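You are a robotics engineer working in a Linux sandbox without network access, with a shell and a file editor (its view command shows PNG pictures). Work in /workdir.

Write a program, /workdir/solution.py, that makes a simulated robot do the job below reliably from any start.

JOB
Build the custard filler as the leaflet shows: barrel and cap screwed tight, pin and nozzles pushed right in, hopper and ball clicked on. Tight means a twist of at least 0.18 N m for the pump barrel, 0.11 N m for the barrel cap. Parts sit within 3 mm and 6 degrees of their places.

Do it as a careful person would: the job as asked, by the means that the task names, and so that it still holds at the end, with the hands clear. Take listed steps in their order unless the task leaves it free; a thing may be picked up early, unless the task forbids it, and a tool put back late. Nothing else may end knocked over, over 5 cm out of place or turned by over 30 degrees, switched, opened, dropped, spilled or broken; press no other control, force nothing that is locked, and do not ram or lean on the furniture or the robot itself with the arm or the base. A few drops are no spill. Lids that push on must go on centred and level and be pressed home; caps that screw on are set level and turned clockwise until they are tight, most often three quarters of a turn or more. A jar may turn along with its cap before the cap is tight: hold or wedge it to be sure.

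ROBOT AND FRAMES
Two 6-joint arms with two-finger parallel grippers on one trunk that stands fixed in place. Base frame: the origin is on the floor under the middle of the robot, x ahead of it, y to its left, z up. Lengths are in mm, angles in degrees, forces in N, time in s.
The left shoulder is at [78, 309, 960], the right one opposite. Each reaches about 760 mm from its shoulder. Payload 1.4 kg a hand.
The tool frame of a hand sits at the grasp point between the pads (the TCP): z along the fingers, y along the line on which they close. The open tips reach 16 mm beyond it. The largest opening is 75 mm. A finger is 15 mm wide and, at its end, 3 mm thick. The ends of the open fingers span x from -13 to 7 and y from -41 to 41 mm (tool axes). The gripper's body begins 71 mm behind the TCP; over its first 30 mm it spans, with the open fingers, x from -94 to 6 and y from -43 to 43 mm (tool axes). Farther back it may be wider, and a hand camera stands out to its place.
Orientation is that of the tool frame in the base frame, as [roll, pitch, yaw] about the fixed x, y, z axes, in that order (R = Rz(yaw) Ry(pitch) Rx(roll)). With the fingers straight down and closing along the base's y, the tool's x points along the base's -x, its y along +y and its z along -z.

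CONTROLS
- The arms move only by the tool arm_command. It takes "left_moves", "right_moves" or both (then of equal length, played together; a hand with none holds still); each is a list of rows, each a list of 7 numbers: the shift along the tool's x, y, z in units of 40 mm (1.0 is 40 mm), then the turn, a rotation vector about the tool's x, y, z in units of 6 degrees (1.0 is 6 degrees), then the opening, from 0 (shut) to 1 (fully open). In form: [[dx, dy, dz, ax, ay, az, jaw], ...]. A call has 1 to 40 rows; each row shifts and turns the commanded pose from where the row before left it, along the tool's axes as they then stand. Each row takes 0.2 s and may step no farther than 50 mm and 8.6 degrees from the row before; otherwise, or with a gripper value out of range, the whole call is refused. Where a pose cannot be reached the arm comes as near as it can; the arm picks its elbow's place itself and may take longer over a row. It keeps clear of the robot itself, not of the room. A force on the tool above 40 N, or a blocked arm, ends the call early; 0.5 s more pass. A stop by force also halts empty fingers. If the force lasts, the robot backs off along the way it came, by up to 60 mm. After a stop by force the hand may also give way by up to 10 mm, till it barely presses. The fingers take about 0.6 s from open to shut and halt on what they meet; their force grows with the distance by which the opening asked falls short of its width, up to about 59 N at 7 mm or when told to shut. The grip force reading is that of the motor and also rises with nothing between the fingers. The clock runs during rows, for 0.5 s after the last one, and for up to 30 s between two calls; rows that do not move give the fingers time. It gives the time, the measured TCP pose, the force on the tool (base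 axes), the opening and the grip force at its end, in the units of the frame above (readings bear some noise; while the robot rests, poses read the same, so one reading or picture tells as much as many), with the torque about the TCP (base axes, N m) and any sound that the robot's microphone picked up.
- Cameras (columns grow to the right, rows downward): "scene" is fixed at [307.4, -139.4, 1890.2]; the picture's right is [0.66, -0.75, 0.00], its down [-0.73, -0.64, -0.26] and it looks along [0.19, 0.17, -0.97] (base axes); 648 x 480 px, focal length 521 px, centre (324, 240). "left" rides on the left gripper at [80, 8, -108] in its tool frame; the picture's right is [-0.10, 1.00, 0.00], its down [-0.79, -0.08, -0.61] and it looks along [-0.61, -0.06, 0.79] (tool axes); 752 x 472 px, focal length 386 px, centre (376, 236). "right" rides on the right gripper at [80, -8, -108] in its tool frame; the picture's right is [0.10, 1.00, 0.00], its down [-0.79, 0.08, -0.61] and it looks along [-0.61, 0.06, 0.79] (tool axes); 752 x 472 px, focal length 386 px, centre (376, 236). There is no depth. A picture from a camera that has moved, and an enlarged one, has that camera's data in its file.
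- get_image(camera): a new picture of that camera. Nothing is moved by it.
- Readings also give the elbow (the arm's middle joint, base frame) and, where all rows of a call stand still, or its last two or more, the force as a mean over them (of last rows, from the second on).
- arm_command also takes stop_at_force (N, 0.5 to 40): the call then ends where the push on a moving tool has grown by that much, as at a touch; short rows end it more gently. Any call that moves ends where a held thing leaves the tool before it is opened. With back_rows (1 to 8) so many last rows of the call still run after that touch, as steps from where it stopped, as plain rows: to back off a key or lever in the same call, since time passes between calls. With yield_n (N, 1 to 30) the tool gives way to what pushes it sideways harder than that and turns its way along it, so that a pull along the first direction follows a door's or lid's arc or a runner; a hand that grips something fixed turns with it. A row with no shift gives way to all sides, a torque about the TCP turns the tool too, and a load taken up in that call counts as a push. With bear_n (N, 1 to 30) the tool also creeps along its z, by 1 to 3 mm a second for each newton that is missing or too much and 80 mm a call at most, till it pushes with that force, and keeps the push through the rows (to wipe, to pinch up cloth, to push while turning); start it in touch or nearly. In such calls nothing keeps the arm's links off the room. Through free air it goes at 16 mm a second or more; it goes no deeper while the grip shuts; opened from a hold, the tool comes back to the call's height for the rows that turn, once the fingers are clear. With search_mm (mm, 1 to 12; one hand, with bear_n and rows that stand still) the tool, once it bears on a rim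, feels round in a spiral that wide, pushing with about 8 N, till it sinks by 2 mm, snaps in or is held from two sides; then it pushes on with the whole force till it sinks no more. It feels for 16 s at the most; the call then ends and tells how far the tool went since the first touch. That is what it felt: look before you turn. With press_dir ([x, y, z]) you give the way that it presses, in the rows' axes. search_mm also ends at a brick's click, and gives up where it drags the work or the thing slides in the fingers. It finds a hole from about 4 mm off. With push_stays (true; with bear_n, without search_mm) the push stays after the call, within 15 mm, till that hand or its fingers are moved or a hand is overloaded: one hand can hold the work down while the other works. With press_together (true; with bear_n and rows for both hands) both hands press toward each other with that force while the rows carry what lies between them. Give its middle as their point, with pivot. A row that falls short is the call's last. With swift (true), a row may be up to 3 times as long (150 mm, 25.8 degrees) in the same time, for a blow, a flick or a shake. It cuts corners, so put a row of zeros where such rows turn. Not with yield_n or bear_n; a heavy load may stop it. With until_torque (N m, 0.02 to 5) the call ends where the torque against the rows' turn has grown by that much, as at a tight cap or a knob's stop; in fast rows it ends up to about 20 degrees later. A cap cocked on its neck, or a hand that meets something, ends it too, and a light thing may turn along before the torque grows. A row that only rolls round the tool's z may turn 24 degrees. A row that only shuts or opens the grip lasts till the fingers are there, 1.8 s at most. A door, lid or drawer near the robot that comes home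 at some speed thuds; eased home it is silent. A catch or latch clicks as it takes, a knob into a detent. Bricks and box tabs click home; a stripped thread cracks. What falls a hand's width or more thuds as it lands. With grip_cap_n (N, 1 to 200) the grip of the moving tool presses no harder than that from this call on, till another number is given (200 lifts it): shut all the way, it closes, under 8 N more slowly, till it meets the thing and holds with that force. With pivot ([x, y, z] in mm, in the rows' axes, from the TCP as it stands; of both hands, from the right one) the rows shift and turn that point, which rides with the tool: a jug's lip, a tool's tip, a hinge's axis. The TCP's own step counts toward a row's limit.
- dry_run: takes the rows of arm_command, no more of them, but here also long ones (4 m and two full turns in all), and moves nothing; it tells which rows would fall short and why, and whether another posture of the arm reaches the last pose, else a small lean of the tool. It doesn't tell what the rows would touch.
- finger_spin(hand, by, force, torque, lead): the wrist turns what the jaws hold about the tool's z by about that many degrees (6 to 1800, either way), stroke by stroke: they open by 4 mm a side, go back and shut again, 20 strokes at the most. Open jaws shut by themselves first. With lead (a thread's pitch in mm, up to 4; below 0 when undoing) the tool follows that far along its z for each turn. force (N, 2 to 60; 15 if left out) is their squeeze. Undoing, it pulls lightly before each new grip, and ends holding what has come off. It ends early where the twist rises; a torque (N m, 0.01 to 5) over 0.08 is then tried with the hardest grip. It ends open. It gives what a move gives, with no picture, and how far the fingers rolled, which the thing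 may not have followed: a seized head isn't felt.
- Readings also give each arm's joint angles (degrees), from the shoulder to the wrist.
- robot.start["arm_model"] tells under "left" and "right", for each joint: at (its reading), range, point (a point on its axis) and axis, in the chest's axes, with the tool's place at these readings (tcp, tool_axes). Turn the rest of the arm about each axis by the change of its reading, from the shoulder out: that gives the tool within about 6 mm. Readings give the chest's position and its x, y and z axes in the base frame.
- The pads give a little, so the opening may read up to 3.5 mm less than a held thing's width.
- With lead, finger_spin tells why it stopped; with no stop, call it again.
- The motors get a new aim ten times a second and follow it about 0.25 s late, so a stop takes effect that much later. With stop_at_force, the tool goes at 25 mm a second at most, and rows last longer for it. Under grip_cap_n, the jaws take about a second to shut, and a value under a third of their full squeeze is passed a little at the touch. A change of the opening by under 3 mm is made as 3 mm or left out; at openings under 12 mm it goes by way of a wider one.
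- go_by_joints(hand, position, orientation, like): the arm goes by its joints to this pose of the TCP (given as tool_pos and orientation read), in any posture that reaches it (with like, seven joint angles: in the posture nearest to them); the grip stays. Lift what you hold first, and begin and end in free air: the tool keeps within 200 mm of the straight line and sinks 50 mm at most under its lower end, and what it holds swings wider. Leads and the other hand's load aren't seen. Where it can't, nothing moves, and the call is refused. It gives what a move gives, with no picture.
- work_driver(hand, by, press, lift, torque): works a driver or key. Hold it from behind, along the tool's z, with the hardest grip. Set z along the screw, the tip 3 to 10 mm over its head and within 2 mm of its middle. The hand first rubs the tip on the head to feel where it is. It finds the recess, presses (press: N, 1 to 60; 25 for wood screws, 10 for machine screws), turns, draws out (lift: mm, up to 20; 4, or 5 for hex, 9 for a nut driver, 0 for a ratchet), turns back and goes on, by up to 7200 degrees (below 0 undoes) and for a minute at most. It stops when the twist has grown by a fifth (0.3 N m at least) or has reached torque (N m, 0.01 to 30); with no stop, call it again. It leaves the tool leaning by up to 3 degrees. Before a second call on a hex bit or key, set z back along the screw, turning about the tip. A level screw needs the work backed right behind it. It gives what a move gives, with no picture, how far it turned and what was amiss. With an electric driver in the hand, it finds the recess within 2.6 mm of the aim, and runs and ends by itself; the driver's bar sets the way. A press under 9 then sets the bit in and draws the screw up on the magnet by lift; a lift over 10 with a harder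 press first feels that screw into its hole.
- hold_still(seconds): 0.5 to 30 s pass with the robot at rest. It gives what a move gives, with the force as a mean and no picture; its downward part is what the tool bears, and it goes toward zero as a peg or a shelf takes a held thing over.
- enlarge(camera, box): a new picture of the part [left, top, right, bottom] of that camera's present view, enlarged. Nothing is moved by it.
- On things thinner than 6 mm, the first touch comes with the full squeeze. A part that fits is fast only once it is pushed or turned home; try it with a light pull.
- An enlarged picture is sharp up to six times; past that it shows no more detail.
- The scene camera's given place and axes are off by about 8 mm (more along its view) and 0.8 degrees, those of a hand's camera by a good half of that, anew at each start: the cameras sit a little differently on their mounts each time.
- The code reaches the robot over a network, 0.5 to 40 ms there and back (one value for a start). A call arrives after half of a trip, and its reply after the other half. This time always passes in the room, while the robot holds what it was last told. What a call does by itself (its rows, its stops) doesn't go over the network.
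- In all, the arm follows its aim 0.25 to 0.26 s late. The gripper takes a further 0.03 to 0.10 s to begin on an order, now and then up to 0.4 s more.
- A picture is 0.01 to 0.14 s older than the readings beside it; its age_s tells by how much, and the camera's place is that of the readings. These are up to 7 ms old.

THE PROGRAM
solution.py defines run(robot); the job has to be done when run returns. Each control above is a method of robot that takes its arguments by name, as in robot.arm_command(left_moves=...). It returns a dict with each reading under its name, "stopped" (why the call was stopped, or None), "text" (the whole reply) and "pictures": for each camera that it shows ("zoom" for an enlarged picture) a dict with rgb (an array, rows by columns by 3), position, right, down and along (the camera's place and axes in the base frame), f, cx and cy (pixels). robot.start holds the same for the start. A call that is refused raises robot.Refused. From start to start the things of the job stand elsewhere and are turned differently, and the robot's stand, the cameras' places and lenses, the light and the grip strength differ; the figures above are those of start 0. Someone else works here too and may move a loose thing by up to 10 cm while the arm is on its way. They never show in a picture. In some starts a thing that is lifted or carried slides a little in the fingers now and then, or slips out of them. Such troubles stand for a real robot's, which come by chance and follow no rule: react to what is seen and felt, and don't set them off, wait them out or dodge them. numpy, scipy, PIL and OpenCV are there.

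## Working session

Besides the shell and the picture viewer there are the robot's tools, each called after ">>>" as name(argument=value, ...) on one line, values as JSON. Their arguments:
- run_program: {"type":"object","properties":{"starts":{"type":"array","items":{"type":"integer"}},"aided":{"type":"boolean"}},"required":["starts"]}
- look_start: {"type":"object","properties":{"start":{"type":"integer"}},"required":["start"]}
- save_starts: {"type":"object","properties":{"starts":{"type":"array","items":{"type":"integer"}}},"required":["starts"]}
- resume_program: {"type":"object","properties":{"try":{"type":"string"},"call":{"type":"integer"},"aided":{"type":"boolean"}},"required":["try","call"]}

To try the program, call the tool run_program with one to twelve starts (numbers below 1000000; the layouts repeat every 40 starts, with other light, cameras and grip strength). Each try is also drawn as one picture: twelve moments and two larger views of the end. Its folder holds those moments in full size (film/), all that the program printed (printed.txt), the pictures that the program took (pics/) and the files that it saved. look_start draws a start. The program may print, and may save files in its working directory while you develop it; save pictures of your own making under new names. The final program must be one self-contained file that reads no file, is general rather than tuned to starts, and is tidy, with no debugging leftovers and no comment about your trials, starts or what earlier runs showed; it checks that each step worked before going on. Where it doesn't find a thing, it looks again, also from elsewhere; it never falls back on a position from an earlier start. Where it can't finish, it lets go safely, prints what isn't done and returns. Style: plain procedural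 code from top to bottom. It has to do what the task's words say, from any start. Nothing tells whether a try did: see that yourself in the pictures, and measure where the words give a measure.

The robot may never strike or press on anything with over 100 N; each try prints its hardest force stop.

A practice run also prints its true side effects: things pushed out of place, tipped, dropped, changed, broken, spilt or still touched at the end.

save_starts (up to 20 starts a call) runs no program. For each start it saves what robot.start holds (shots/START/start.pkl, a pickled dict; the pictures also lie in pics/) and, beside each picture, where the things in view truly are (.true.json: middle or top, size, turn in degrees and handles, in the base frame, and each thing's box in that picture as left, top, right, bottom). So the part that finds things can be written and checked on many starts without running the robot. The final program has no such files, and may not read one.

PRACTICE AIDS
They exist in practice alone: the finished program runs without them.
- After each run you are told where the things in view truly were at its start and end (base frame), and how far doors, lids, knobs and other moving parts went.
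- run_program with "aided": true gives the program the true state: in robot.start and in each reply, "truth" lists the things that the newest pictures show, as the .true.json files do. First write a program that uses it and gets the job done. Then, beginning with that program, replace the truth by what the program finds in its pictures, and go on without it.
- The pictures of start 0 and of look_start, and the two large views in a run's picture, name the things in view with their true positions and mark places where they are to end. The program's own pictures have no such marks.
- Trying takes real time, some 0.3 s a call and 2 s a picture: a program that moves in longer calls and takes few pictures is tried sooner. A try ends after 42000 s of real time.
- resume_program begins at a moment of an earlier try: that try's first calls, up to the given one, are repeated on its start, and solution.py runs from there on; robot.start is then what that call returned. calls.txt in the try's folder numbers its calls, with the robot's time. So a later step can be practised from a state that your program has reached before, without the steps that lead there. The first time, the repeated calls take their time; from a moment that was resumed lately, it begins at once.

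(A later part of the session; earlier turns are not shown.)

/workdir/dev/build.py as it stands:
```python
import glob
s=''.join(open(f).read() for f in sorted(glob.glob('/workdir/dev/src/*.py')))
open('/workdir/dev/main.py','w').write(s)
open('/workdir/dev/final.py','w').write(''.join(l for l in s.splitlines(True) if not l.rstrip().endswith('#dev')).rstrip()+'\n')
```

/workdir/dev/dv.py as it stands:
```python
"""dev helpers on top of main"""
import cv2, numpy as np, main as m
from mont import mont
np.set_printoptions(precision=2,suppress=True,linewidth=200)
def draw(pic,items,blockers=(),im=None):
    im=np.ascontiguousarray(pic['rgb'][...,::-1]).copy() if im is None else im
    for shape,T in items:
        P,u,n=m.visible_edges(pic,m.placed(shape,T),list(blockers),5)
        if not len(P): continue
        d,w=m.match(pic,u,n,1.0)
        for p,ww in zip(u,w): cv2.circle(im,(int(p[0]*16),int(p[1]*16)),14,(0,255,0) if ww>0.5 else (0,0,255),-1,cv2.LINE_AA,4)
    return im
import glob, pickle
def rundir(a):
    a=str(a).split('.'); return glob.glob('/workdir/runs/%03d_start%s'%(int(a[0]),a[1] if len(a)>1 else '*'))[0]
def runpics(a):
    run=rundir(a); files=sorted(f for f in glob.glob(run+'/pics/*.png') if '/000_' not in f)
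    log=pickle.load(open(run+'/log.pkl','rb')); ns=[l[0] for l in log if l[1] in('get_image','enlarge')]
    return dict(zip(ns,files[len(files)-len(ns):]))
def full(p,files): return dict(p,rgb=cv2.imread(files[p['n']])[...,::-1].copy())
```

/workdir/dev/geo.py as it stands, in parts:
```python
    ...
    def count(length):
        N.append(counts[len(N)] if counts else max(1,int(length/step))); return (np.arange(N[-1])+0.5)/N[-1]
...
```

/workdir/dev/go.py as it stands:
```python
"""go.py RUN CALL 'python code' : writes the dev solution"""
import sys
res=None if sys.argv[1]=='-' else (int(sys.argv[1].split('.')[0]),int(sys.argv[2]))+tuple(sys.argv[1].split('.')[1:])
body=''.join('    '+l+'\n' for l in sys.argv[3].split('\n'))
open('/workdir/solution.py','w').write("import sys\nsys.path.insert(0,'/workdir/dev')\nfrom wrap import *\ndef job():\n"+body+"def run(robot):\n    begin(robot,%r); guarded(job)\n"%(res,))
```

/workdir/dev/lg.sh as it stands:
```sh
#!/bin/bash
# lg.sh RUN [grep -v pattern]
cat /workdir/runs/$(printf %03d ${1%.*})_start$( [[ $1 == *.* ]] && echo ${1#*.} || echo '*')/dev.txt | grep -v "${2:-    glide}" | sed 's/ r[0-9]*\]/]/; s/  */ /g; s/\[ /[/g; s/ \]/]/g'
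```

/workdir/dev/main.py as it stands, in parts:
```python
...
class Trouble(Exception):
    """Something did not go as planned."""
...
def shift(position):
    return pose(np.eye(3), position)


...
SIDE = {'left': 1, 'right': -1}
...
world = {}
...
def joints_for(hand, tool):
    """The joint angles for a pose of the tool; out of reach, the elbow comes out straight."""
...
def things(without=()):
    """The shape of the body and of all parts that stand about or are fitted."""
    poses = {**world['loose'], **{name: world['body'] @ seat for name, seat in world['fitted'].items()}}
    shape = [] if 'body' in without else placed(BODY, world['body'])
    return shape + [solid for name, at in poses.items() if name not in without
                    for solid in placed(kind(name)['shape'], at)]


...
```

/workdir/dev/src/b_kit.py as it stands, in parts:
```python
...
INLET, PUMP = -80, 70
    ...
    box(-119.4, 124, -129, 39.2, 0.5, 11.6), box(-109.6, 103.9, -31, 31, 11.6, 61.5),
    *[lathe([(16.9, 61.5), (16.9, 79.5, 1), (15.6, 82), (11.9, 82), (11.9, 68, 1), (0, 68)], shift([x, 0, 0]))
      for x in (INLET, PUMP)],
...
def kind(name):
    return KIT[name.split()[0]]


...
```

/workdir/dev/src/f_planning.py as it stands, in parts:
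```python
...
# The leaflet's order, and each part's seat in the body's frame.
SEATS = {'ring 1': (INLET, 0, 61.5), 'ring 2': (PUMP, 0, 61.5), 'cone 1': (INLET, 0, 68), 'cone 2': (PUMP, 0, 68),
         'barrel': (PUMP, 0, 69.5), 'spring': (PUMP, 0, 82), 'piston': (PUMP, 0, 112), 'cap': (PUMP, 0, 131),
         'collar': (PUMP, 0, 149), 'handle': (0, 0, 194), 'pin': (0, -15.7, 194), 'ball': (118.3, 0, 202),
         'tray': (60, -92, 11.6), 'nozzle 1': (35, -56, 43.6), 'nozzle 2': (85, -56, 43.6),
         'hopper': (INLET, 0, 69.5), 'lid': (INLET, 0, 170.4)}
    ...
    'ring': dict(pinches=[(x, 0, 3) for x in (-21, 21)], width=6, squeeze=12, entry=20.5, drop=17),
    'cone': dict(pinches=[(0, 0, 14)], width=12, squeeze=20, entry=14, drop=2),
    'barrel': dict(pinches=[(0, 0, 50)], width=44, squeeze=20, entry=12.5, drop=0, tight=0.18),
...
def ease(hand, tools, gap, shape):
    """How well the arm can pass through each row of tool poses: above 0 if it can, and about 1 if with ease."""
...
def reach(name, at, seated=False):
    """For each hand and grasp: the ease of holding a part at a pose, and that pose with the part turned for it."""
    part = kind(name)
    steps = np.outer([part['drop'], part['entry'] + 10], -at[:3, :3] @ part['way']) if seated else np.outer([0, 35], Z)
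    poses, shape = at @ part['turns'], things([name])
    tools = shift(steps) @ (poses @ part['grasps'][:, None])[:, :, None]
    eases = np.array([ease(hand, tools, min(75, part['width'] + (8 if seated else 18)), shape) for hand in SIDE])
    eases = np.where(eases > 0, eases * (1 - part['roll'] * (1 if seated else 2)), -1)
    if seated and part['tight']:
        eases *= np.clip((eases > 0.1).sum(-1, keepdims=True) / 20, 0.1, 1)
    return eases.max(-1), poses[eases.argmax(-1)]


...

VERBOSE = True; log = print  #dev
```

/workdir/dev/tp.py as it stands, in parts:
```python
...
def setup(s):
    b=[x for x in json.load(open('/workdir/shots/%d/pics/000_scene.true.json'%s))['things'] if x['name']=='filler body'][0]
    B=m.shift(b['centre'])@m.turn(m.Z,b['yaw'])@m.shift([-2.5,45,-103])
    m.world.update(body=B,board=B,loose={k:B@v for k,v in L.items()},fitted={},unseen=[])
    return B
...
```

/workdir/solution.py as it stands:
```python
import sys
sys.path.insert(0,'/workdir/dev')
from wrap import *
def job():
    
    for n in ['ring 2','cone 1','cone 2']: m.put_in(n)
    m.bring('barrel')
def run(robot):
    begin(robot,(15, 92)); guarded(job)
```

```bash
cd /workdir/dev; ./lg.sh 21 "    glide\|fit body" | cut -c1-200
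```

```text
[92 120s] grasp ring 2 left tilt 42 1.13 1.05
[97 128s] fit ring [97] q 0.68 d [-5.2 1.9 1. 0.5 0.6 -0.]
[100 131s] fit ring [100] q 0.67 d [0.1 -0.1 -0.2 0.2 0.2 -0.]
[101 132s] pick miss [2.6 2.9 0. -0.4 0.3 0.4]
[102 135s] gap 5.2 for 6 [1.4 2. -0.1 -0.5 -0.3 0.4]
[104 136s] fit ring [104] q 0.80 d [1.6 -0.8 -1. -1.5 -1.9 0.9]
[107 143s] fit ring [107] q 0.76 d [0. 0. 0.1 0.3 0.1 -0.3]
[107 143s] look ring 2 [-10.9 -47.5 58.7 0.1 -0.3 -0.3] None
[112 148s] fit ring [112] q 0.78 d [-0.1 0. 0.1 0.2 -0. -0.2]
[112 148s] look ring 2 [-4.2 2.7 32.6 0.1 -0.2 0.4] None
[116 150s] fit ring [116] q 0.76 d [0. 0. -0.1 0.1 0. -0.1]
[116 150s] look ring 2 [-0.5 2. 30. 0.1 -0. 0.1] None
[116 150s] trim [-0.29 -1.69] 9.5
[117 152s] trim [-0.83 -0.34] 7.4
[118 153s] trim [1.35 -0.35] 7.0
[119 155s] trim [-0.34 -0.35] 5.7
[120 156s] dip 0 [-0.2 0.4 19.5 -0.4 0. -0.2] inside 19
[121 161s] rock [-0.1 1.9 18.6 0.3 -0.3 -0.1]
[123 161s] fit ring [123] q 0.76 d [-0. 0. 0. 0.4 -0.1 -0.3]
[123 161s] look ring 2 [0.4 0.4 18.8 0.8 -0.9 0.5] None
[124 162s] feed 16 [1. 0. 18.1 0. -0.1 -0.4] [-2.8 2.1 -0.2]
[124 162s] STATE fed ring 2
[128 165s] look ring 2 None
[128 165s] fit ring [128] q 0.76 d [-0.1 -0.1 0.4 0.5 0. 0.]
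[128 165s] SEATED ring 2 0.76 [-0.1 -0.1 0.4 0.5 0. 0.]
[128 165s] TRUTH body [510.0, 40.0, 855.0] -91.0 [('seal ring', [70.0, 0.0, 66.0], 0), ('seal ring', [-80.0, -0.0, 66.0], 0)]
[128 165s] STATE ring 2
[128 165s] grasp cone 1 left tilt 30 1.15 1.08
[133 174s] fit cone [133] q 0.66 d [0.2 1.8 -1.7 0. 0. 0.]
[136 177s] fit cone [136] q 0.66 d [0.5 0.2 -0.3 0. 0. -0.]
[137 178s] pick miss [0.3 0.3 0.4 0.2 0.4 0.3]
[138 181s] gap 10.9 for 12 [0.7 0.2 0.9 0.4 0.2 0.3]
[140 182s] fit cone [140] q 0.75 d [-0. -0.1 -0.6 0.3 0.4 -0.1]
[143 185s] fit cone [143] q 0.73 d [0.2 0. -0.3 0. -0.3 -0.]
[143 185s] look cone 1 [-1.3 -42.7 59. 0.7 -0.3 0.4] None
[148 190s] fit cone [148] q 0.70 d [-0. -0. -0. -0. -0.2 0.]
[148 190s] look cone 1 [0.3 0.9 25. 0.1 -0. 0.1] None
[148 190s] trim [-1.59 -0.05] 11.0
[149 191s] trim [1.69 -0.11] 12.5
[150 193s] trim [-0.87 -0.11] 11.6
[151 194s] trim [1.04 -0.12] 11.8
[152 195s] trim [-0.51 -0.14] 11.1
[153 197s] dip 0 [-0.5 -0.9 9.2 -1.1 0.5 0.1] inside 10
[155 197s] fit cone [155] q 0.73 d [0.2 0. -0.3 0. 0.4 -0.]
[155 197s] look cone 1 [-0.2 -1.5 9.6 -1.4 0.5 0.1] None
[156 198s] feed 1 [-0.1 -0.1 2.8 0. 0.1 -0.2] [0.6 -0.7 -0.1]
[156 198s] STATE fed cone 1
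[160 201s] look cone 1 None
[160 201s] fit cone [160] q 0.65 d [-0.2 0.2 1.7 -0.1 -0.1 -0.]
[160 201s] SEATED cone 1 0.65 [-0.2 0.2 1.7 -0.1 -0.1 -0.]
[160 201s] TRUTH body [510.0, 40.0, 855.0] -91.0 [('valve cone', [-80.0, -0.0, 82.0], 0), ('seal ring', [70.0, 0.0, 66.0], 0), ('seal ring', [-80.0, -0.0, 66.0], 0)]
[160 201s] STATE cone 1
[160 201s] grasp cone 2 left tilt 50 1.04 1.06
[165 209s] fit cone [165] q 0.67 d [-0.2 -1.2 -1.4 -0. 0. 0.]
[168 212s] fit cone [168] q 0.66 d [0.1 0.2 -0.7 -0. 0.1 -0.]
[169 213s] pick miss [-0.6 -1.2 -0.5 0.2 0.1 -0.1]
[170 216s] gap 11.2 for 12 [1.4 -1.9 0.8 0.1 0. -0.]
[172 217s] fit cone [172] q 0.65 d [0.5 -0.1 -2.4 0. -0.2 -0.]
[175 222s] fit cone [175] q 0.67 d [-0.1 0. 0.2 0. -0.4 -0.]
[175 222s] look cone 2 [5.1 -47.2 59.9 0.5 -0.6 -0.5] None
[180 227s] fit cone [180] q 0.68 d [-0. -0. 0.1 0. -0.1 -0.]
[180 227s] look cone 2 [-1.7 1.8 26.7 0.5 -0.6 0.5] None
[180 227s] trim [-1.42 -2.59] 12.7
[181 228s] trim [0.83 -0.29] 13.9
[182 230s] trim [-0.91 -0.3] 12.9
[183 231s] trim [-1.16 -0.3] 12.9
[184 232s] trim [-1.07 -0.21] 13.2
[185 234s] trim [-0.74 -0.17] 14.4
[186 235s] dip 0 [-0.3 -0.1 11.8 -0.8 -0.2 0.] inside 10
[187 240s] rock [-0.5 0.2 1.6 -0.7 -0.2 -0.2]
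[189 240s] fit cone [189] q 0.71 d [0.3 0. 0.2 -0. 5.1 0.]
[189 240s] look cone 2 [-0.2 -1.9 1.6 -5.8 -0.8 -0.1] None
[189 240s] STATE fed cone 2
[193 242s] look cone 2 None
[193 242s] fit cone [193] q 0.69 d [-0.5 0.9 1.3 0.3 0.1 -0.]
[193 242s] SEATED cone 2 0.69 [-0.5 0.9 1.3 0.3 0.1 -0.]
[193 242s] TRUTH body [510.0, 40.0, 855.0] -91.0 [('valve cone', [69.0, -1.0, 82.0], 0), ('valve cone', [-80.0, -0.0, 82.0], 0), ('seal ring', [70.0, 0.0, 66.0], 0), ('seal ring', [-80.0, -0.0, 66.0],
[193 242s] STATE cone 2
[193 242s] grasp barrel left tilt 54 1.15 0.37
[198 253s] fit barrel [198] q 0.65 d [-2.7 1.1 4.2 0.5 0.1 -0.]
[201 255s] fit barrel [201] q 0.62 d [-0.3 -0.1 -0.1 0.2 -0.1 -0.]
[202 257s] pick miss [1.4 0.3 -0.2 0.1 0.4 -0.]
[203 260s] gap 42.4 for 44 [1.8 1.2 0. -0.1 0.3 0.2]
[205 261s] fit barrel [205] q 0.59 d [-1. -0.5 1.4 0.4 1.6 -0.5]
[208 267s] fit barrel [208] q 0.54 d [0.7 -0.1 -2.3 0.3 -0.5 -0.3]
[208 267s] look barrel [3.6 -51.4 56.9 -0.9 -0.3 -0.9] None
[213 271s] fit barrel [213] q 0.56 d [-0. 0.3 0.4 -0. -0.3 -0.]
[213 271s] look barrel [-7.1 1.1 19.8 0.1 0.6 -0.] None
[217 274s] fit barrel [217] q 0.54 d [0. 0. -0. -0. -0. 0.]
[217 274s] look barrel [-1.7 -1. 21.7 -0.3 0.1 -0.] None
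[217 274s] trim [-3.83 -0.72] 9.2
[218 276s] trim [0.16 1.41] 11.1
[219 277s] trim [-0.23 1.2] 11.0
[220 278s] trim [-2.11 0.67] 8.4
[221 280s] trim [0.06 0.66] 8.7
[222 281s] dip 0 [-0.4 -1.6 6.4 -1. 0.3 -0.4] inside 8.5
[224 281s] fit barrel [224] q 0.57 d [-0. 0. -0. 0.1 -1.2 -0.2]
[224 281s] look barrel [0. -0.9 5.3 0.4 0.3 -0.6] None
[225 283s] feed -1 [0.5 -1. 4.8 0.2 0.1 -0.2] [-4.5 2.1 0.4]
[226 287s] rock [0.4 -1.5 4. 0. 0. -0.]
[226 287s] STATE fed barrel
```

```bash
cd /workdir/dev; cat tp.py; python3 - <<'E'
s=open('src/f_planning.py').read()
def rep(a,b):
    global s
    assert s.count(a)==1,a
    s=s.replace(a,b)
rep("    if seated and part['tight']:\n        eases *= np.clip((eases > 0.1).sum(-1, keepdims=True) / 20, 0.1, 1)\n","")
rep("'cone 1': (INLET, 0, 68), 'cone 2': (PUMP, 0, 68)","'cone 1': (INLET, 0, 70), 'cone 2': (PUMP, 0, 70)")
rep("width=12, squeeze=20, entry=14, drop=2","width=12, squeeze=20, entry=12, drop=1")
rep("VERBOSE = True",'''def plan_strokes(name):
    """Chooses the hand and the grasp that can turn a fitted part farthest. Gives the tool's poses in the part's frame."""
    part, shape, best = kind(name), things([name]), (0, None, [])
    holds = part['turns'][::-1] @ part['grasps'][:, None]
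    for hand in SIDE:
        tools = (world['body'] @ shift(SEATS[name]) @ holds)[:, :, None]
        for row, eases in zip(holds, ease(hand, tools, part['width'] + 10, shape)):
            first = eases.argmin()
            for good, run in itertools.groupby(np.roll(np.arange(len(row)), -first), lambda k: eases[k] > 0.3):
                run = list(run)
                best = max(best, (good * eases[run].clip(0, 0.7).sum(), hand, row[run]), key=lambda result: result[0])
    if len(best[2]) < 4:
        raise Trouble('there is no room to turn the %s' % name)
    return best[1:]


VERBOSE = True''')
open('src/f_planning.py','w').write(s)
s=open('src/b_kit.py').read()
rep("(11.9, 68, 1), (0, 68)","(11.9, 70, 1), (0, 70)")
open('src/b_kit.py','w').write(s)
E
python3 build.py
```

```text
from dv import *
import sys,time,json
L=pickle.load(open('layout.pkl','rb'))
def setup(s):
    b=[x for x in json.load(open('/workdir/shots/%d/pics/000_scene.true.json'%s))['things'] if x['name']=='filler body'][0]
    B=m.shift(b['centre'])@m.turn(m.Z,b['yaw'])@m.shift([-2.5,45,-103])
    m.world.update(body=B,board=B,loose={k:B@v for k,v in L.items()},fitted={},unseen=[])
    return B
if __name__=='__main__':
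  m.VERBOSE=False
  for s in map(int,sys.argv[1:]):
    B=setup(s); print('\nstart',s)
    for name,seat in m.SEATS.items():
        t=time.time()
        try:
          for k in range(3):
            hand,g,a,b,direct=m.plan(name,B@m.shift(seat))
            tilt=np.degrees(np.arccos(-g[2,2])).round()
            e=[m.ease(hand,(x@g)[None,None],min(75,m.kind(name)['width']+8),m.things([name]))[0] for x in (a,b)]
            print('%s %s%d %.1f %.1f%s'%(name,hand[0],tilt,*e,'' if direct else ' RELAY %s %.0fs'%(m.untwist(m.inverse(B)@b).round(),time.time()-t)),end=' | ')
            if direct: break
            m.world['loose'][name]=b
        except m.Trouble as e: print(' ',e)
        m.world['loose'].pop(name); m.world['fitted'][name]=m.shift(seat)
```

```bash
cd /workdir/dev; cat > /tmp/a.py <<'E'
import sys; sys.path.insert(0,'/workdir/dev')
from tp import *
for s in range(20):
    B=setup(s); m.world['loose']={}; out=[]
    for name in list(m.SEATS)[:8]:
        m.world['fitted'][name]=m.shift(m.SEATS[name])
        if name in('barrel','cap'):
            try:
                h,row=m.plan_strokes(name); q=m.joints_for(h,B@m.shift(m.SEATS[name])@row)
                out.append((name,h,6*len(row)-6,int(np.degrees(np.arccos(-row[0][2,2])).round()),q[0].round().tolist(),q[-1].round().tolist()))
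            except m.Trouble as e: out.append(e)
    if s%3==0 or s in(4,7,14,17): print(s,B[:2,3].round(),*out)
E
python3 /tmp/a.py | sed 's/\.0//g'
```

```text
0 [555.  42.] ('barrel', 'right', 108, 54, [17, 63, 39, 63, 38, -70], [38, 41, 82, 17, 129, 36]) ('cap', 'right', 96, 54, [17, 63, 34, 67, 38, -70], [36, 35, 89, 8, 119, 24])
3 [552.  40.] ('barrel', 'right', 108, 54, [17, 61, 42, 62, 38, -71], [38, 40, 83, 16, 129, 36]) ('cap', 'right', 96, 54, [17, 61, 38, 65, 38, -71], [36, 35, 91, 7, 119, 24])
4 [ 425. -362.] ('barrel', 'right', 132, 34, [-30, 21, 102, 66, 57, -106], [-11, 1, 127, 27, 115, 43]) ('cap', 'right', 132, 34, [-30, 20, 100, 69, 57, -106], [-11, 0, 125, 31, 115, 43])
6 [538.  45.] ('barrel', 'right', 108, 54, [18, 60, 45, 62, 37, -72], [40, 39, 86, 14, 129, 36]) ('cap', 'right', 96, 54, [18, 60, 41, 65, 37, -72], [37, 33, 94, 5, 119, 23])
7 [557. -58.] ('barrel', 'right', 102, 54, [6, 56, 52, 64, 36, -80], [27, 30, 102, 1, 121, 26]) ('cap', 'right', 96, 54, [6, 55, 49, 68, 36, -80], [26, 27, 104, 0, 115, 20])
9 [545.  37.] ('barrel', 'right', 108, 54, [16, 62, 39, 66, 37, -74], [38, 39, 87, 13, 128, 34]) ('cap', 'right', 96, 54, [16, 63, 35, 69, 37, -74], [36, 33, 94, 5, 118, 22])
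12 [509. -15.] ('barrel', 'right', 114, 54, [12, 52, 58, 69, 36, -89], [36, 27, 106, 6, 128, 34]) ('cap', 'right', 108, 54, [12, 52, 55, 72, 36, -89], [35, 23, 108, 3, 123, 28])
14 [559. -48.] ('barrel', 'right', 102, 54, [7, 58, 48, 66, 36, -80], [28, 31, 100, 2, 121, 26]) ('cap', 'right', 96, 54, [7, 58, 44, 70, 36, -80], [27, 28, 102, 1, 115, 20])
15 [541.  30.] ('barrel', 'right', 108, 54, [16, 56, 51, 58, 37, -72], [38, 37, 88, 14, 129, 36]) ('cap', 'right', 96, 54, [16, 56, 48, 61, 37, -72], [36, 32, 96, 5, 119, 24])
17 [ 410. -358.] ('barrel', 'right', 132, 34, [-31, 19, 105, 67, 57, -109], [-11, -2, 131, 26, 114, 40]) ('cap', 'right', 132, 34, [-31, 18, 102, 70, 57, -109], [-11, -4, 128, 30, 114, 40])
18 [549.  37.] ('barrel', 'right', 108, 54, [16, 65, 35, 68, 37, -74], [38, 39, 86, 13, 128, 34]) ('cap', 'right', 90, 54, [17, 55, 51, 54, 39, -65], [36, 34, 92, 5, 117, 22])
```

```bash
cd /workdir/dev; python3 go.py 21 226 "
import numpy as np
from main import *
name='barrel'; part=kind(name)
let_go('left'); world['fitted'][name]=shift(SEATS[name]); world['fitted'][name]=see_seated('left',name); truth(); save('barrel placed')
hand,holds=plan_strokes(name); arm=arms[hand]
open_jaw(hand,54)
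come_near(hand,name,shift(world['fitted'][name][:3,3])@holds[0]@shift(-20*Z))
for F in (10,10,10,10,10,10,10,20,40,60):
    world['fitted'][name]=see_seated(hand,name); truth(); log([x['yaw'] for x in m.robot.truth if x['name']=='pump barrel'])
    at=world['body']@shift([70,0,world['fitted'][name][2,3]])
    glide(hand,at@holds[0]); part['squeeze']=F
    grasp(hand,name,at,at@holds[0])
    for k in range(1,len(holds),6):
        follow(hand,joints_for(hand,shift(-4*Z)@at@holds[k:k+6]))
        e=untwist(inverse(at@holds[k:k+6][-1])@tool_of(hand)); lag=untwist(inverse(at)@tool_of(hand)@inverse(holds[k:k+6][-1]))
        log('F',F,k,lag.round(1),(arm['torque']+np.cross(tool_of(hand)[:3,3]-at[:3,3],arm['force'])/1000).round(2),arm['force'],(arm['aim']-arm['read']).round(1),arm['gap'])
    play(hand,[resting(hand)]); open_jaw(hand,54)
    follow(hand,joints_for(hand,at@holds[::-1]))
see_seated(hand,name); truth()
"
```

```text
(no output)
```

>>> resume_program(try="021_start0", call=226, aided=true)

```text
start 0: the program crashed; ended at 287 s after 0 calls; force stops 0; side effects: cf barrel is still touched; picture: runs/022_start0/film.png
truly, at the start (base frame, mm): filler body middle [510.0, 40.0, 855.0], turned -91.0 degrees; valve cone middle [428.0, 288.0, 764.0], turned -91.0 degrees; seal ring middle [429.0, 448.0, 763.0], turned -91.0 degrees; valve cone middle [427.0, 228.0, 764.0], turned -91.0 degrees; seal ring middle [428.0, 363.0, 763.0], turned -91.0 degrees; return spring middle [558.0, -153.0, 767.0], turned -91.0 degrees; piston middle [517.0, 258.0, 788.0], turned -91.0 degrees; dose collar middle [558.0, -223.0, 759.0], turned -91.0 degrees; pump handle middle [642.0, -334.0, 776.0], turned -91.0 degrees; pivot pin middle [460.0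, -307.0, 772.0], turned -91.0 degrees; drip catcher middle [643.0, -184.0, 761.0], turned -91.0 degrees; filling nozzle middle [458.0, -162.0, 772.0], turned -91.0 degrees; filling nozzle middle [458.0, -232.0, 772.0], turned -91.0 degrees; hopper top middle [628.0, 276.0, 767.0], turned -91.0 degrees; pump barrel middle [519.0, 438.0, 789.0], turned -91.0 degrees; barrel cap middle [518.0, 348.0, 761.0], turned -91.0 degrees
truly, at the end (base frame, mm): filler body middle [510.0, 40.0, 855.0], turned -91.0 degrees; valve cone middle [554.0, -28.0, 834.0], turned -27.0 degrees; seal ring middle [554.0, -28.0, 818.0], turned -153.0 degrees; valve cone middle [556.0, 122.0, 834.0], turned -97.0 degrees; seal ring middle [556.0, 122.0, 818.0], turned -163.0 degrees; return spring middle [558.0, -153.0, 767.0], turned -91.0 degrees; piston middle [517.0, 258.0, 788.0], turned -91.0 degrees; dose collar middle [558.0, -223.0, 759.0], turned -91.0 degrees; pump handle middle [642.0, -334.0, 776.0], turned -91.0 degrees; pivot pin middle [460.0, -307.0, 772.0], turned -91.0 degrees; drip catcher middle [643.0, -184.0, 761.0], turned -91.0 degrees; filling nozzle middle [458.0, -162.0, 772.0], turned -91.0 degrees; filling nozzle middle [458.0, -232.0, 772.0], turned -91.0 degrees; hopper top middle [628.0, 276.0, 767.0], turned -91.0 degrees; pump barrel middle [555.0, -28.0, 865.0], turned -101.0 degrees; barrel cap middle [518.0, 348.0, 761.0], turned -91.0 degrees
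Traceback (most recent call last):
  File "solution.py", line 7
    from main import *
                     ^
SyntaxError: import * only allowed at module level
```

```bash
cd /workdir/dev; ./lg.sh 22 "    glide\|fit \|look" | sed "s/TRUTH.*('pump barrel'/TRUTH/" | cut -c1-150
```

```text
cat: '/workdir/runs/022_start*/dev.txt': No such file or directory
```

```bash
cd /workdir/dev; wc -l src/*.py; cat go.py wrap.py build.py lg.sh; cat src/a_geometry.py src/b_kit.py
```

```text
  194 src/a_geometry.py
   76 src/b_kit.py
  152 src/c_vision.py
  306 src/d_arm.py
  238 src/e_looking.py
  122 src/f_planning.py
  288 src/g_handling.py
 1376 total
"""go.py RUN CALL 'python code' : writes the dev solution"""
import sys
res=None if sys.argv[1]=='-' else (int(sys.argv[1].split('.')[0]),int(sys.argv[2]))+tuple(sys.argv[1].split('.')[1:])
body=''.join('    '+l+'\n' for l in sys.argv[3].split('\n'))
open('/workdir/solution.py','w').write("import sys\nsys.path.insert(0,'/workdir/dev')\nfrom wrap import *\ndef job():\n"+body+"def run(robot):\n    begin(robot,%r); guarded(job)\n"%(res,))
"""dev wrapper: logs calls, draws fits, saves state for resuming"""
import os, sys, pickle, time, traceback, glob, json
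import numpy as np, cv2
import main as m, dv
class Rob:
    def __init__(s,robot,n=0): s.r=robot; s.start=robot.start; s.Refused=robot.Refused; s.n=n; s.t=robot.start.get('time',0); s.log=[]; s.truth=robot.start.get('truth')
    def __getattr__(s,name):
        def f(**k):
            r=getattr(s.r,name)(**k)
            if name!='dry_run': s.n+=1
            s.t=r.get('time',s.t)
            if r.get('truth'): s.truth=r['truth']
            if r.get('stopped'): log('STOPPED',r['stopped'])
            for l in r.get('text','').split('\n'):
                if any(w in l for w in ('sound','hear','click','thud','crack')): log('SOUND',l)
            for p in r.get('pictures',{}).values(): p['n']=s.n
            s.log.append((s.n,name,k,{a:b for a,b in r.items() if a!='pictures'}))
            return r
        return f
T0=time.time()
def log(*a):
    with open('dev.txt','a') as f: print('[%d %.0fs r%.0f]'%(m.robot.n,m.robot.t,time.time()-T0),*a,file=f)
def name_of(shape):
    return 'body' if shape is m.BODY else next((k for k,v in m.KIT.items() if v['shape'] is shape),'other')
def pretty(T): return m.untwist(T).round(1)
FITS=[]; quiet=[0]
def hook():
    fit=m.fit
    def fit2(pictures,shape,guess,frame,spread,blockers=()):
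        at,q=fit(pictures,shape,guess,frame,spread,blockers)
        if not quiet[0]:
            log('  fit',name_of(shape),[p.get('n') for p in pictures],'q %.2f'%q,'d',m.untwist(m.inverse(frame)@at@m.inverse(guess)@frame).round(1))
            FITS.append(([{k:v for k,v in p.items() if k in('n','f','cx','cy','pose','hand')} for p in pictures],name_of(shape),shape,guess,frame,spread,blockers,at,q))
        return at,q
    m.fit=fit2
    for fn in ('search','find_body'):
        def w(f,fn):
            def g(*a,**k):
                quiet[0]+=1
                try: r=f(*a,**k)
                finally: quiet[0]-=1
                log(' ',fn,a[1:2],'%.2f'%r[1],None if r[0] is None else pretty(m.inverse(m.world.get('board',np.eye(4)))@r[0]))
                if a and r[0] is not None and r[1]>0.5: FITS.append(([{k:v for k,v in p.items() if k in('n','f','cx','cy','pose','hand')} for p in a[0]],a[1],m.kind(a[1])['shape'],r[0],r[0],None,m.things([a[1]]),r[0],r[1]))
                return r
            return g
        setattr(m,fn,w(getattr(m,fn),fn))
    m.log=log; m.save=save; m.truth=truth; m.pretty=pretty
def save(tag):
    w={k:v for k,v in m.world.items() if k!='cameras'}; w['cameras']={c:{a:b for a,b in p.items() if a!='rgb'} for c,p in m.world['cameras'].items()}
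    pickle.dump((w,m.arms),open('state_%d.pkl'%m.robot.n,'wb')); log('STATE',tag)
def truth(*names):
    t={}
    for x in m.robot.truth or []: t.setdefault(x['name'],[]).append(x)
    if 'filler body' not in t: return
    b=t['filler body'][0]; B=m.shift(b['centre'])@m.turn(m.Z,b['yaw'])@m.shift([-2.5,45,-103])
    log('TRUTH body',b['centre'],b['yaw'],[(x['name'],(m.carried(m.inverse(B),x['centre'])).round().tolist(),x['tilt']) for n in t for x in t[n] if n!='filler body' and abs(m.carried(m.inverse(B),x['centre'])[0])<140])
def begin(robot,resume=None):
    m.robot=Rob(robot,resume[1] if resume else 0); hook()
    if resume:
        w,a=pickle.load(open(glob.glob('/workdir/runs/%03d_start%s/state_%d.pkl'%(resume[0],resume[2] if len(resume)>2 else '*',resume[1]))[0],'rb')); m.world.update(w); m.arms.update(a)
def end():
    pickle.dump(FITS,open('fits.pkl','wb')); pickle.dump(m.robot.log,open('log.pkl','wb'))
def guarded(f):
    try: f()
    except Exception: log(traceback.format_exc()); print(traceback.format_exc()[-200:])
    finally: end()
import glob
s=''.join(open(f).read() for f in sorted(glob.glob('/workdir/dev/src/*.py')))
open('/workdir/dev/main.py','w').write(s)
open('/workdir/dev/final.py','w').write(''.join(l for l in s.splitlines(True) if not l.rstrip().endswith('#dev')).rstrip()+'\n')
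#!/bin/bash
# lg.sh RUN [grep -v pattern]
cat /workdir/runs/$(printf %03d ${1%.*})_start$( [[ $1 == *.* ]] && echo ${1#*.} || echo '*')/dev.txt | grep -v "${2:-    glide}" | sed 's/ r[0-9]*\]/]/; s/  */ /g; s/\[ /[/g; s/ \]/]/g'
"""Builds the custard filler of the leaflet.

The hand cameras find each part by laying a model's edges on the picture. The same fit, with the part in the
fingers and its seat in one view, steers it in, and afterwards tells whether it is home.

Lengths are in mm, angles in degrees, forces in N and torques in N m. Poses are 4 x 4 matrices. The body's frame
has its origin on the board under the post, x toward the pump, y away from the nozzles and z up.
"""
import itertools

import cv2
import numpy as np
from scipy.optimize import least_squares
from scipy.spatial import ConvexHull
from scipy.spatial.transform import Rotation


class Trouble(Exception):
    """Something did not go as planned."""


# ---------------------------------------------------------------- poses

X, Y, Z = np.eye(3)


def pose(rotation, position):
    result = np.zeros(np.broadcast_shapes(np.shape(rotation)[:-2], np.shape(position)[:-1]) + (4, 4))
    result[..., :3, :3], result[..., :3, 3], result[..., 3, 3] = rotation, position, 1
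    return result


def shift(position):
    return pose(np.eye(3), position)


def turn(axis, angle=1.0):
    """A turn about an axis through the origin; a list of angles gives a list of poses."""
    return pose(Rotation.from_rotvec(np.multiply.outer(angle, axis), degrees=True).as_matrix(), np.zeros(3))


def inverse(frame):
    back = np.swapaxes(frame[..., :3, :3], -1, -2)
    return pose(back, -(back @ frame[..., :3, 3:])[..., 0])


def carried(frame, points):
    """The points of a frame, given in the frame that holds it."""
    return np.asarray(points, float) @ frame[:3, :3].T + frame[:3, 3]


def twist(numbers):
    """The pose of a shift and a rotation vector."""
    return shift(numbers[:3]) @ turn(numbers[3:6])


def untwist(frame):
    return np.concatenate([frame[..., :3, 3], Rotation.from_matrix(frame[..., :3, :3]).as_rotvec(degrees=True)], -1)


def pointing(heading, tilt):
    """The tool with its fingers tilted from straight down toward a heading, the camera behind them."""
    return turn(Z, heading) @ turn(Y, 180 - tilt)


def length(vector):
    return np.linalg.norm(vector, axis=-1)


# ---------------------------------------------------------------- shapes: lists of convex or turned solids

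def hull(corners, edges=True):
    """A convex solid with flat faces."""
    corners = np.array(corners, float)
    skin = ConvexHull(corners)
    lines = sorted(sorted(np.delete(face, k)) for i, face in enumerate(skin.simplices)
                   for k, j in enumerate(skin.neighbors[i])
                   if edges and j > i and skin.equations[i, :3] @ skin.equations[j, :3] < 0.97)
    return dict(frame=np.eye(4), planes=np.unique(skin.equations.round(5), axis=0), lines=corners[lines or []],
                middle=corners.mean(0), radius=length(corners - corners.mean(0)).max(), opaque=True)


def box(x0, x1, y0, y1, z0, z1, edges=True):
    return hull([[x, y, z] for x in (x0, x1) for y in (y0, y1) for z in (z0, z1)], edges)


def lathe(profile, frame=np.eye(4), opaque=True):
    """A solid turned about z from (radius, height) corners; a third entry marks a corner that shows no edge."""
    profile = np.array([(*corner, 0)[:3] for corner in profile], float)
    section = np.vstack([profile[:, :2] + nudge for nudge in ([0, 0], [-0.01, 0], [0, 0.01])])
    section[section[:, 0] <= 0, 0] = -50
    low, high = profile[:, 1].min(), profile[:, 1].max()
    return dict(frame=frame, profile=profile, section=ConvexHull(section).equations, middle=Z * (low + high) / 2,
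                radius=np.hypot(profile[:, 0].max(), (high - low) / 2), opaque=opaque)


def tube(outer, inner, low, high, frame=np.eye(4), opaque=True):
    return lathe([(inner, low), (outer, low), (outer, high), (inner, high), (inner, low, 1)], frame, opaque)


def sphere(radius, height):
    """A sphere whose middle lies on z, with a flat foot at the origin."""
    angles = np.linspace(-np.arcsin(height / radius), np.pi / 2, 12)
    return dict(lathe([(radius * np.cos(a), height + radius * np.sin(a), 1) for a in angles]), sphere=(radius, height))


def placed(shape, frame):
    return [{**solid, 'frame': frame @ solid['frame']} for solid in shape]


def distance(shape, points, far=60):
    """About how far the points lie outside a shape, up to far; below zero inside it."""
    flat = points.reshape(-1, 3)
    result = np.full(len(flat), float(far))
    for solid in shape:
        offset = flat - carried(solid['frame'], solid['middle'])
        near = np.flatnonzero(np.einsum('ij,ij->i', offset, offset) < (solid['radius'] + far) ** 2)
        local = carried(inverse(solid['frame']), flat[near])
        if 'planes' in solid:
            outside = local @ solid['planes'][:, :3].T + solid['planes'][:, 3]
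        else:
            outside = np.c_[length(local[:, :2]), local[:, 2]] @ solid['section'][:, :2].T + solid['section'][:, 2]
        result[near] = np.minimum(result[near], outside.max(1))
    return result.reshape(points.shape[:-1])


def outline(shape, eye, step):
    """Points along the edges of a shape as seen from eye, and the directions of those edges."""
    points, directions = [np.zeros((0, 3))], [np.zeros((0, 3))]
    for solid in shape:
        frame, lines = solid['frame'], list(solid.get('lines', []))
        local, circles = carried(inverse(frame), eye), []
        if 'sphere' in solid:
            radius, height = solid['sphere']
            sight = local - height * Z
            frame = frame @ pose(Rotation.align_vectors([sight], [Z])[0].as_matrix(), height * Z)
            circles = [(radius * np.sqrt(1 - min(1, radius ** 2 / (sight @ sight))), radius ** 2 / length(sight))]
        elif 'profile' in solid:
            circles = [(radius, height) for radius, height, smooth in solid['profile'] if radius > 0 and not smooth]
            for (r0, z0, _), (r1, z1, _) in zip(solid['profile'], solid['profile'][1:]):
                graze = (r0 + (r1 - r0) / (z1 - z0) * (local[2] - z0)) / length(local[:2]) if z1 > z0 + 0.3 else 1
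                if abs(graze) < 1:
                    for angle in np.arctan2(local[1], local[0]) + np.array([1, -1]) * np.arccos(graze):
                        lines.append([[r * np.cos(angle), r * np.sin(angle), z] for r, z in ((r0, z0), (r1, z1))])
        for radius, height in circles:
            angles = np.linspace(0, 2 * np.pi, int(2 * np.pi * radius / step) + 4)[1:]
            cos, sin = np.cos(angles), np.sin(angles)
            points.append(carried(frame, np.c_[radius * cos, radius * sin, height + 0 * cos]))
            directions.append(np.c_[-sin, cos, 0 * cos] @ frame[:3, :3].T)
        for line in lines:
            start, end = carried(frame, line)
            count = max(1, int(length(end - start) / step))
            points.append(start + np.outer((np.arange(count) + 0.5) / count, end - start))
            directions.append(np.tile((end - start) / length(end - start), (count, 1)))
    return np.vstack(points), np.vstack(directions)


def hidden(shape, points, eye, slack):
    """Which points a shape hides from eye, when it is shrunk by slack (or grown, if that is below zero)."""
    result = np.zeros(len(points), bool)
    span = length(eye - points)
    rays = (points - eye) / span[:, None]
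    for solid in shape:
        middle = carried(solid['frame'], solid['middle']) - eye
        near = np.flatnonzero(middle @ middle - (rays @ middle) ** 2 < (solid['radius'] + 3) ** 2)
        if not solid['opaque'] or not len(near):
            continue
        back = inverse(solid['frame'])
        p = carried(back, points[near])
        v = carried(back, eye) - p
        with np.errstate(divide='ignore', invalid='ignore'):
            if 'planes' in solid:
                speed = v @ solid['planes'][:, :3].T
                t = -(p @ solid['planes'][:, :3].T + solid['planes'][:, 3] + slack) / speed
                result[near] |= np.where(speed < 0, t, 0).max(1).clip(0) < np.where(speed >= 0, t, 1).min(1).clip(None, 1)
                continue
            first = max(6 * slack, 0) / span[near]
            for (r0, z0, _), (r1, z1, _) in zip(solid['profile'], solid['profile'][1:]):
                if z0 == z1:
                    t = (z0 - p[:, 2]) / v[:, 2]
                    r = length(p[:, :2] + t[:, None] * v[:, :2])
                    result[near] |= (t > first) & (t < 1) & (r >= min(r0, r1)) & (r < max(r0, r1) - slack)
                    continue
                k = (r1 - r0) / (z1 - z0)
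                r = r0 + k * (p[:, 2] - z0) - slack * np.sign(z1 - z0) * np.hypot(1, k)
                a = v[:, 0] ** 2 + v[:, 1] ** 2 - (k * v[:, 2]) ** 2
                b = p[:, 0] * v[:, 0] + p[:, 1] * v[:, 1] - r * k * v[:, 2]
                root = np.sqrt(b * b - a * (p[:, 0] ** 2 + p[:, 1] ** 2 - r * r))
                for t in ((-b - root) / a, (-b + root) / a):
                    z = p[:, 2] + t * v[:, 2]
                    result[near] |= (t > first) & (t < 1) & (z > min(z0, z1)) & (z < max(z0, z1))
    return result


# ---------------------------------------------------------------- the kit

ALONG_Y = turn(X, -90)
INLET, PUMP = -80, 70
BODY = [
    box(-119.4, 124, -129, 39.2, 0.5, 11.6), box(-109.6, 103.9, -31, 31, 11.6, 61.5),
    *[lathe([(16.9, 61.5), (16.9, 79.5, 1), (15.6, 82), (11.9, 82), (11.9, 70, 1), (0, 70)], shift([x, 0, 0]))
      for x in (INLET, PUMP)],
    *[lathe([(0, -31), (8.9, -31, 1), (8.9, -56), (11.2, -56), (11.2, -31)], shift([x, 0, 43.6]) @ ALONG_Y)
      for x in (35, 85)],
    box(-11.8, 11.8, -15.7, 15.7, 61.5, 185.6), box(-15, -11.8, -15.7, 15.7, 170.6, 206),
    box(-11.8, 11.8, -15.7, -8.7, 185.6, 206), box(-11.8, 11.8, 8.7, 15.7, 185.6, 206),
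    lathe([(5, -15.7)], shift([0, 0, 194]) @ ALONG_Y)]

# Upright parts have their origin in the middle of their foot, the handle in its hole, and the pin and the nozzles
# in the shoulder that seats, with y along the way in. rest: the origin's height over the board. axis: what the part
# is round about. colour: the logarithms of red / green, blue / green and brightness, each against the board's wood.
KIT = {
    'hopper': dict(rest=0, axis=Z, colour=(-0.08, 0.08, 0.0), shape=[
        lathe([(0, 0), (21.9, 0), (21.9, 32, 1)]),
        lathe([(0, 32), (21.9, 32, 1), (52.4, 82.7, 1), (52.4, 108.8), (49, 108.8), (49, 83, 1), (0, 83)])]),
    'lid': dict(rest=0, axis=Z, colour=(-0.75, 0.25, 0.0), shape=[
        lathe([(0, 7), (54, 7), (54, 10.4), (0, 10.4)]), lathe([(0, 10.4), (50, 10.4, 1), (0, 12)]),
        lathe([(0, 11.6), (9.9, 11.6), (12, 27.9), (10.3, 30), (0, 30)])]),
    'tray': dict(rest=0, axis=None, colour=(-0.12, 0.22, -1.1), shape=[
        *[hull([[x * s, y * t, z] for x, y in corners for z in (0.6, 17.3) for t in (1, -1)])
          for s in (1, -1) for corners in [((49.4, 27.2), (47.2, 27.2))]],
        *[box(-49.4, 49.4, y - 1.1, y + 1.1, 0.6, 17.3) for y in (26.1, -26.1)],
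        box(-48, 48, -26, 26, 0.6, 2.5, edges=False)]),
    'handle': dict(rest=16, axis=None, colour=(-0.11, 0.18, -0.2), shape=[
        box(-10.7, 128, -7.7, 7.7, -7.8, 7.8), lathe([(3.9, 7.8), (3.9, 22.5), (0, 22.5)], shift([118.3, 0, 0])),
        *[lathe([(5, y)], ALONG_Y) for y in (-7.7, 7.7)]]),
    'cap': dict(rest=0, axis=Z, colour=(-0.11, 0.2, -0.9), shape=[
        lathe([(0, 0.2), (27.65, 0.2), (27.65, 18), (6.9, 18), (6.9, 12, 1), (0, 12)])]),
    'ball': dict(rest=0, axis=Z, colour=(0.8, 0.15, -0.9), shape=[sphere(16.25, 15)]),
    'ring': dict(rest=7, axis=Z, colour=(-0.6, -0.25, -0.5), shape=[
        lathe([(18, 0.4), (24, 0.4), (24, 7.35), (23.45, 8), (18.6, 8), (18, 7.35, 1), (18, 0.4, 1)])]),
    'collar': dict(rest=0, axis=Z, colour=(0.05, -0.75, -0.2), shape=[
        lathe([(6.65, 0.4), (13, 0.2), (13, 13.2), (12.45, 14), (7.6, 14), (6.65, 12.7), (6.65, 0.4, 1)])]),
    'cone': dict(rest=0, axis=Z, colour=(-0.38, 0.68, -0.8), shape=[
        lathe([(0, 0), (8.5, 0), (10, 2, 1), (10, 6), (0, 6)]), lathe([(5.95, 6), (5.95, 23, 1), (5.1, 25), (0, 25)])]),
    'pin': dict(rest=20, axis=Y, colour=(0.09, -0.58, -0.3), shape=[
        lathe([(0, -16.6), (8.1, -16.6), (8.9, -15.8, 1), (8.9, -0.5), (0, -0.5)], ALONG_Y),
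        lathe([(4, 0), (4, 36.8, 1), (1.5, 42), (0, 42)], ALONG_Y)]),
    'nozzle': dict(rest=20, axis=Y, colour=(-0.13, 0.2, 0.15), shape=[
        lathe([(0, -18), (5.8, -18), (10, -14), (10, 0), (0, 0)], ALONG_Y),
        lathe([(7, 0), (7, 22.9), (0, 22.9)], ALONG_Y),
        lathe([(0, -61), (1.8, -61), (3, -56.5, 1), (3, -18)], ALONG_Y)]),
    'piston': dict(rest=0, axis=Z, colour=(-0.11, 0.2, 0.0), shape=[
        lathe([(0, 0.1), (16.5, 0.1), (16.5, 13.9), (0, 13.9)]),
        lathe([(6, 13.9), (6, 70.6, 1), (5.15, 73), (0, 73)])]),
    'spring': dict(rest=0, axis=Z, colour=(-0.1, 0.18, -0.1), shape=[
        tube(15.8, 13.4, z - 1.2, z + 1.2, opaque=False) for z in (1.3, 28.7)] + [
        lathe([(0, 2), (15.6, 2, 1), (15.6, 28, 1), (0, 28)], opaque=False)]),
    'barrel': dict(rest=0, axis=Z, colour=(-0.1, 0.15, -0.1), shape=[tube(22, 19.2, 0.2, 75, opaque=False)]),
}


def kind(name):
    return KIT[name.split()[0]]


def filling(shape, low, high, count):
    """Points spread evenly over where the distance from a shape lies between low and high."""
    edges = outline(shape, np.array([300.0, 200, 100]), 3)[0]
    points = np.random.default_rng(0).uniform(edges.min(0) - max(high, 0), edges.max(0) + max(high, 0), (6000, 3))
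    gap = distance(shape, points)
    return points[(gap > low) & (gap < high)][:count]


for part in KIT.values():
    part['inside'], part['around'] = filling(part['shape'], -99, -0.5, 24), filling(part['shape'], 6, 12, 24)
    part['skin'] = filling(part['shape'], -2, 0, 60)
    part['middle'], part['low'] = part['skin'].mean(0), outline(part['shape'], 500 * X, 1)[0][:, 2].min()
```

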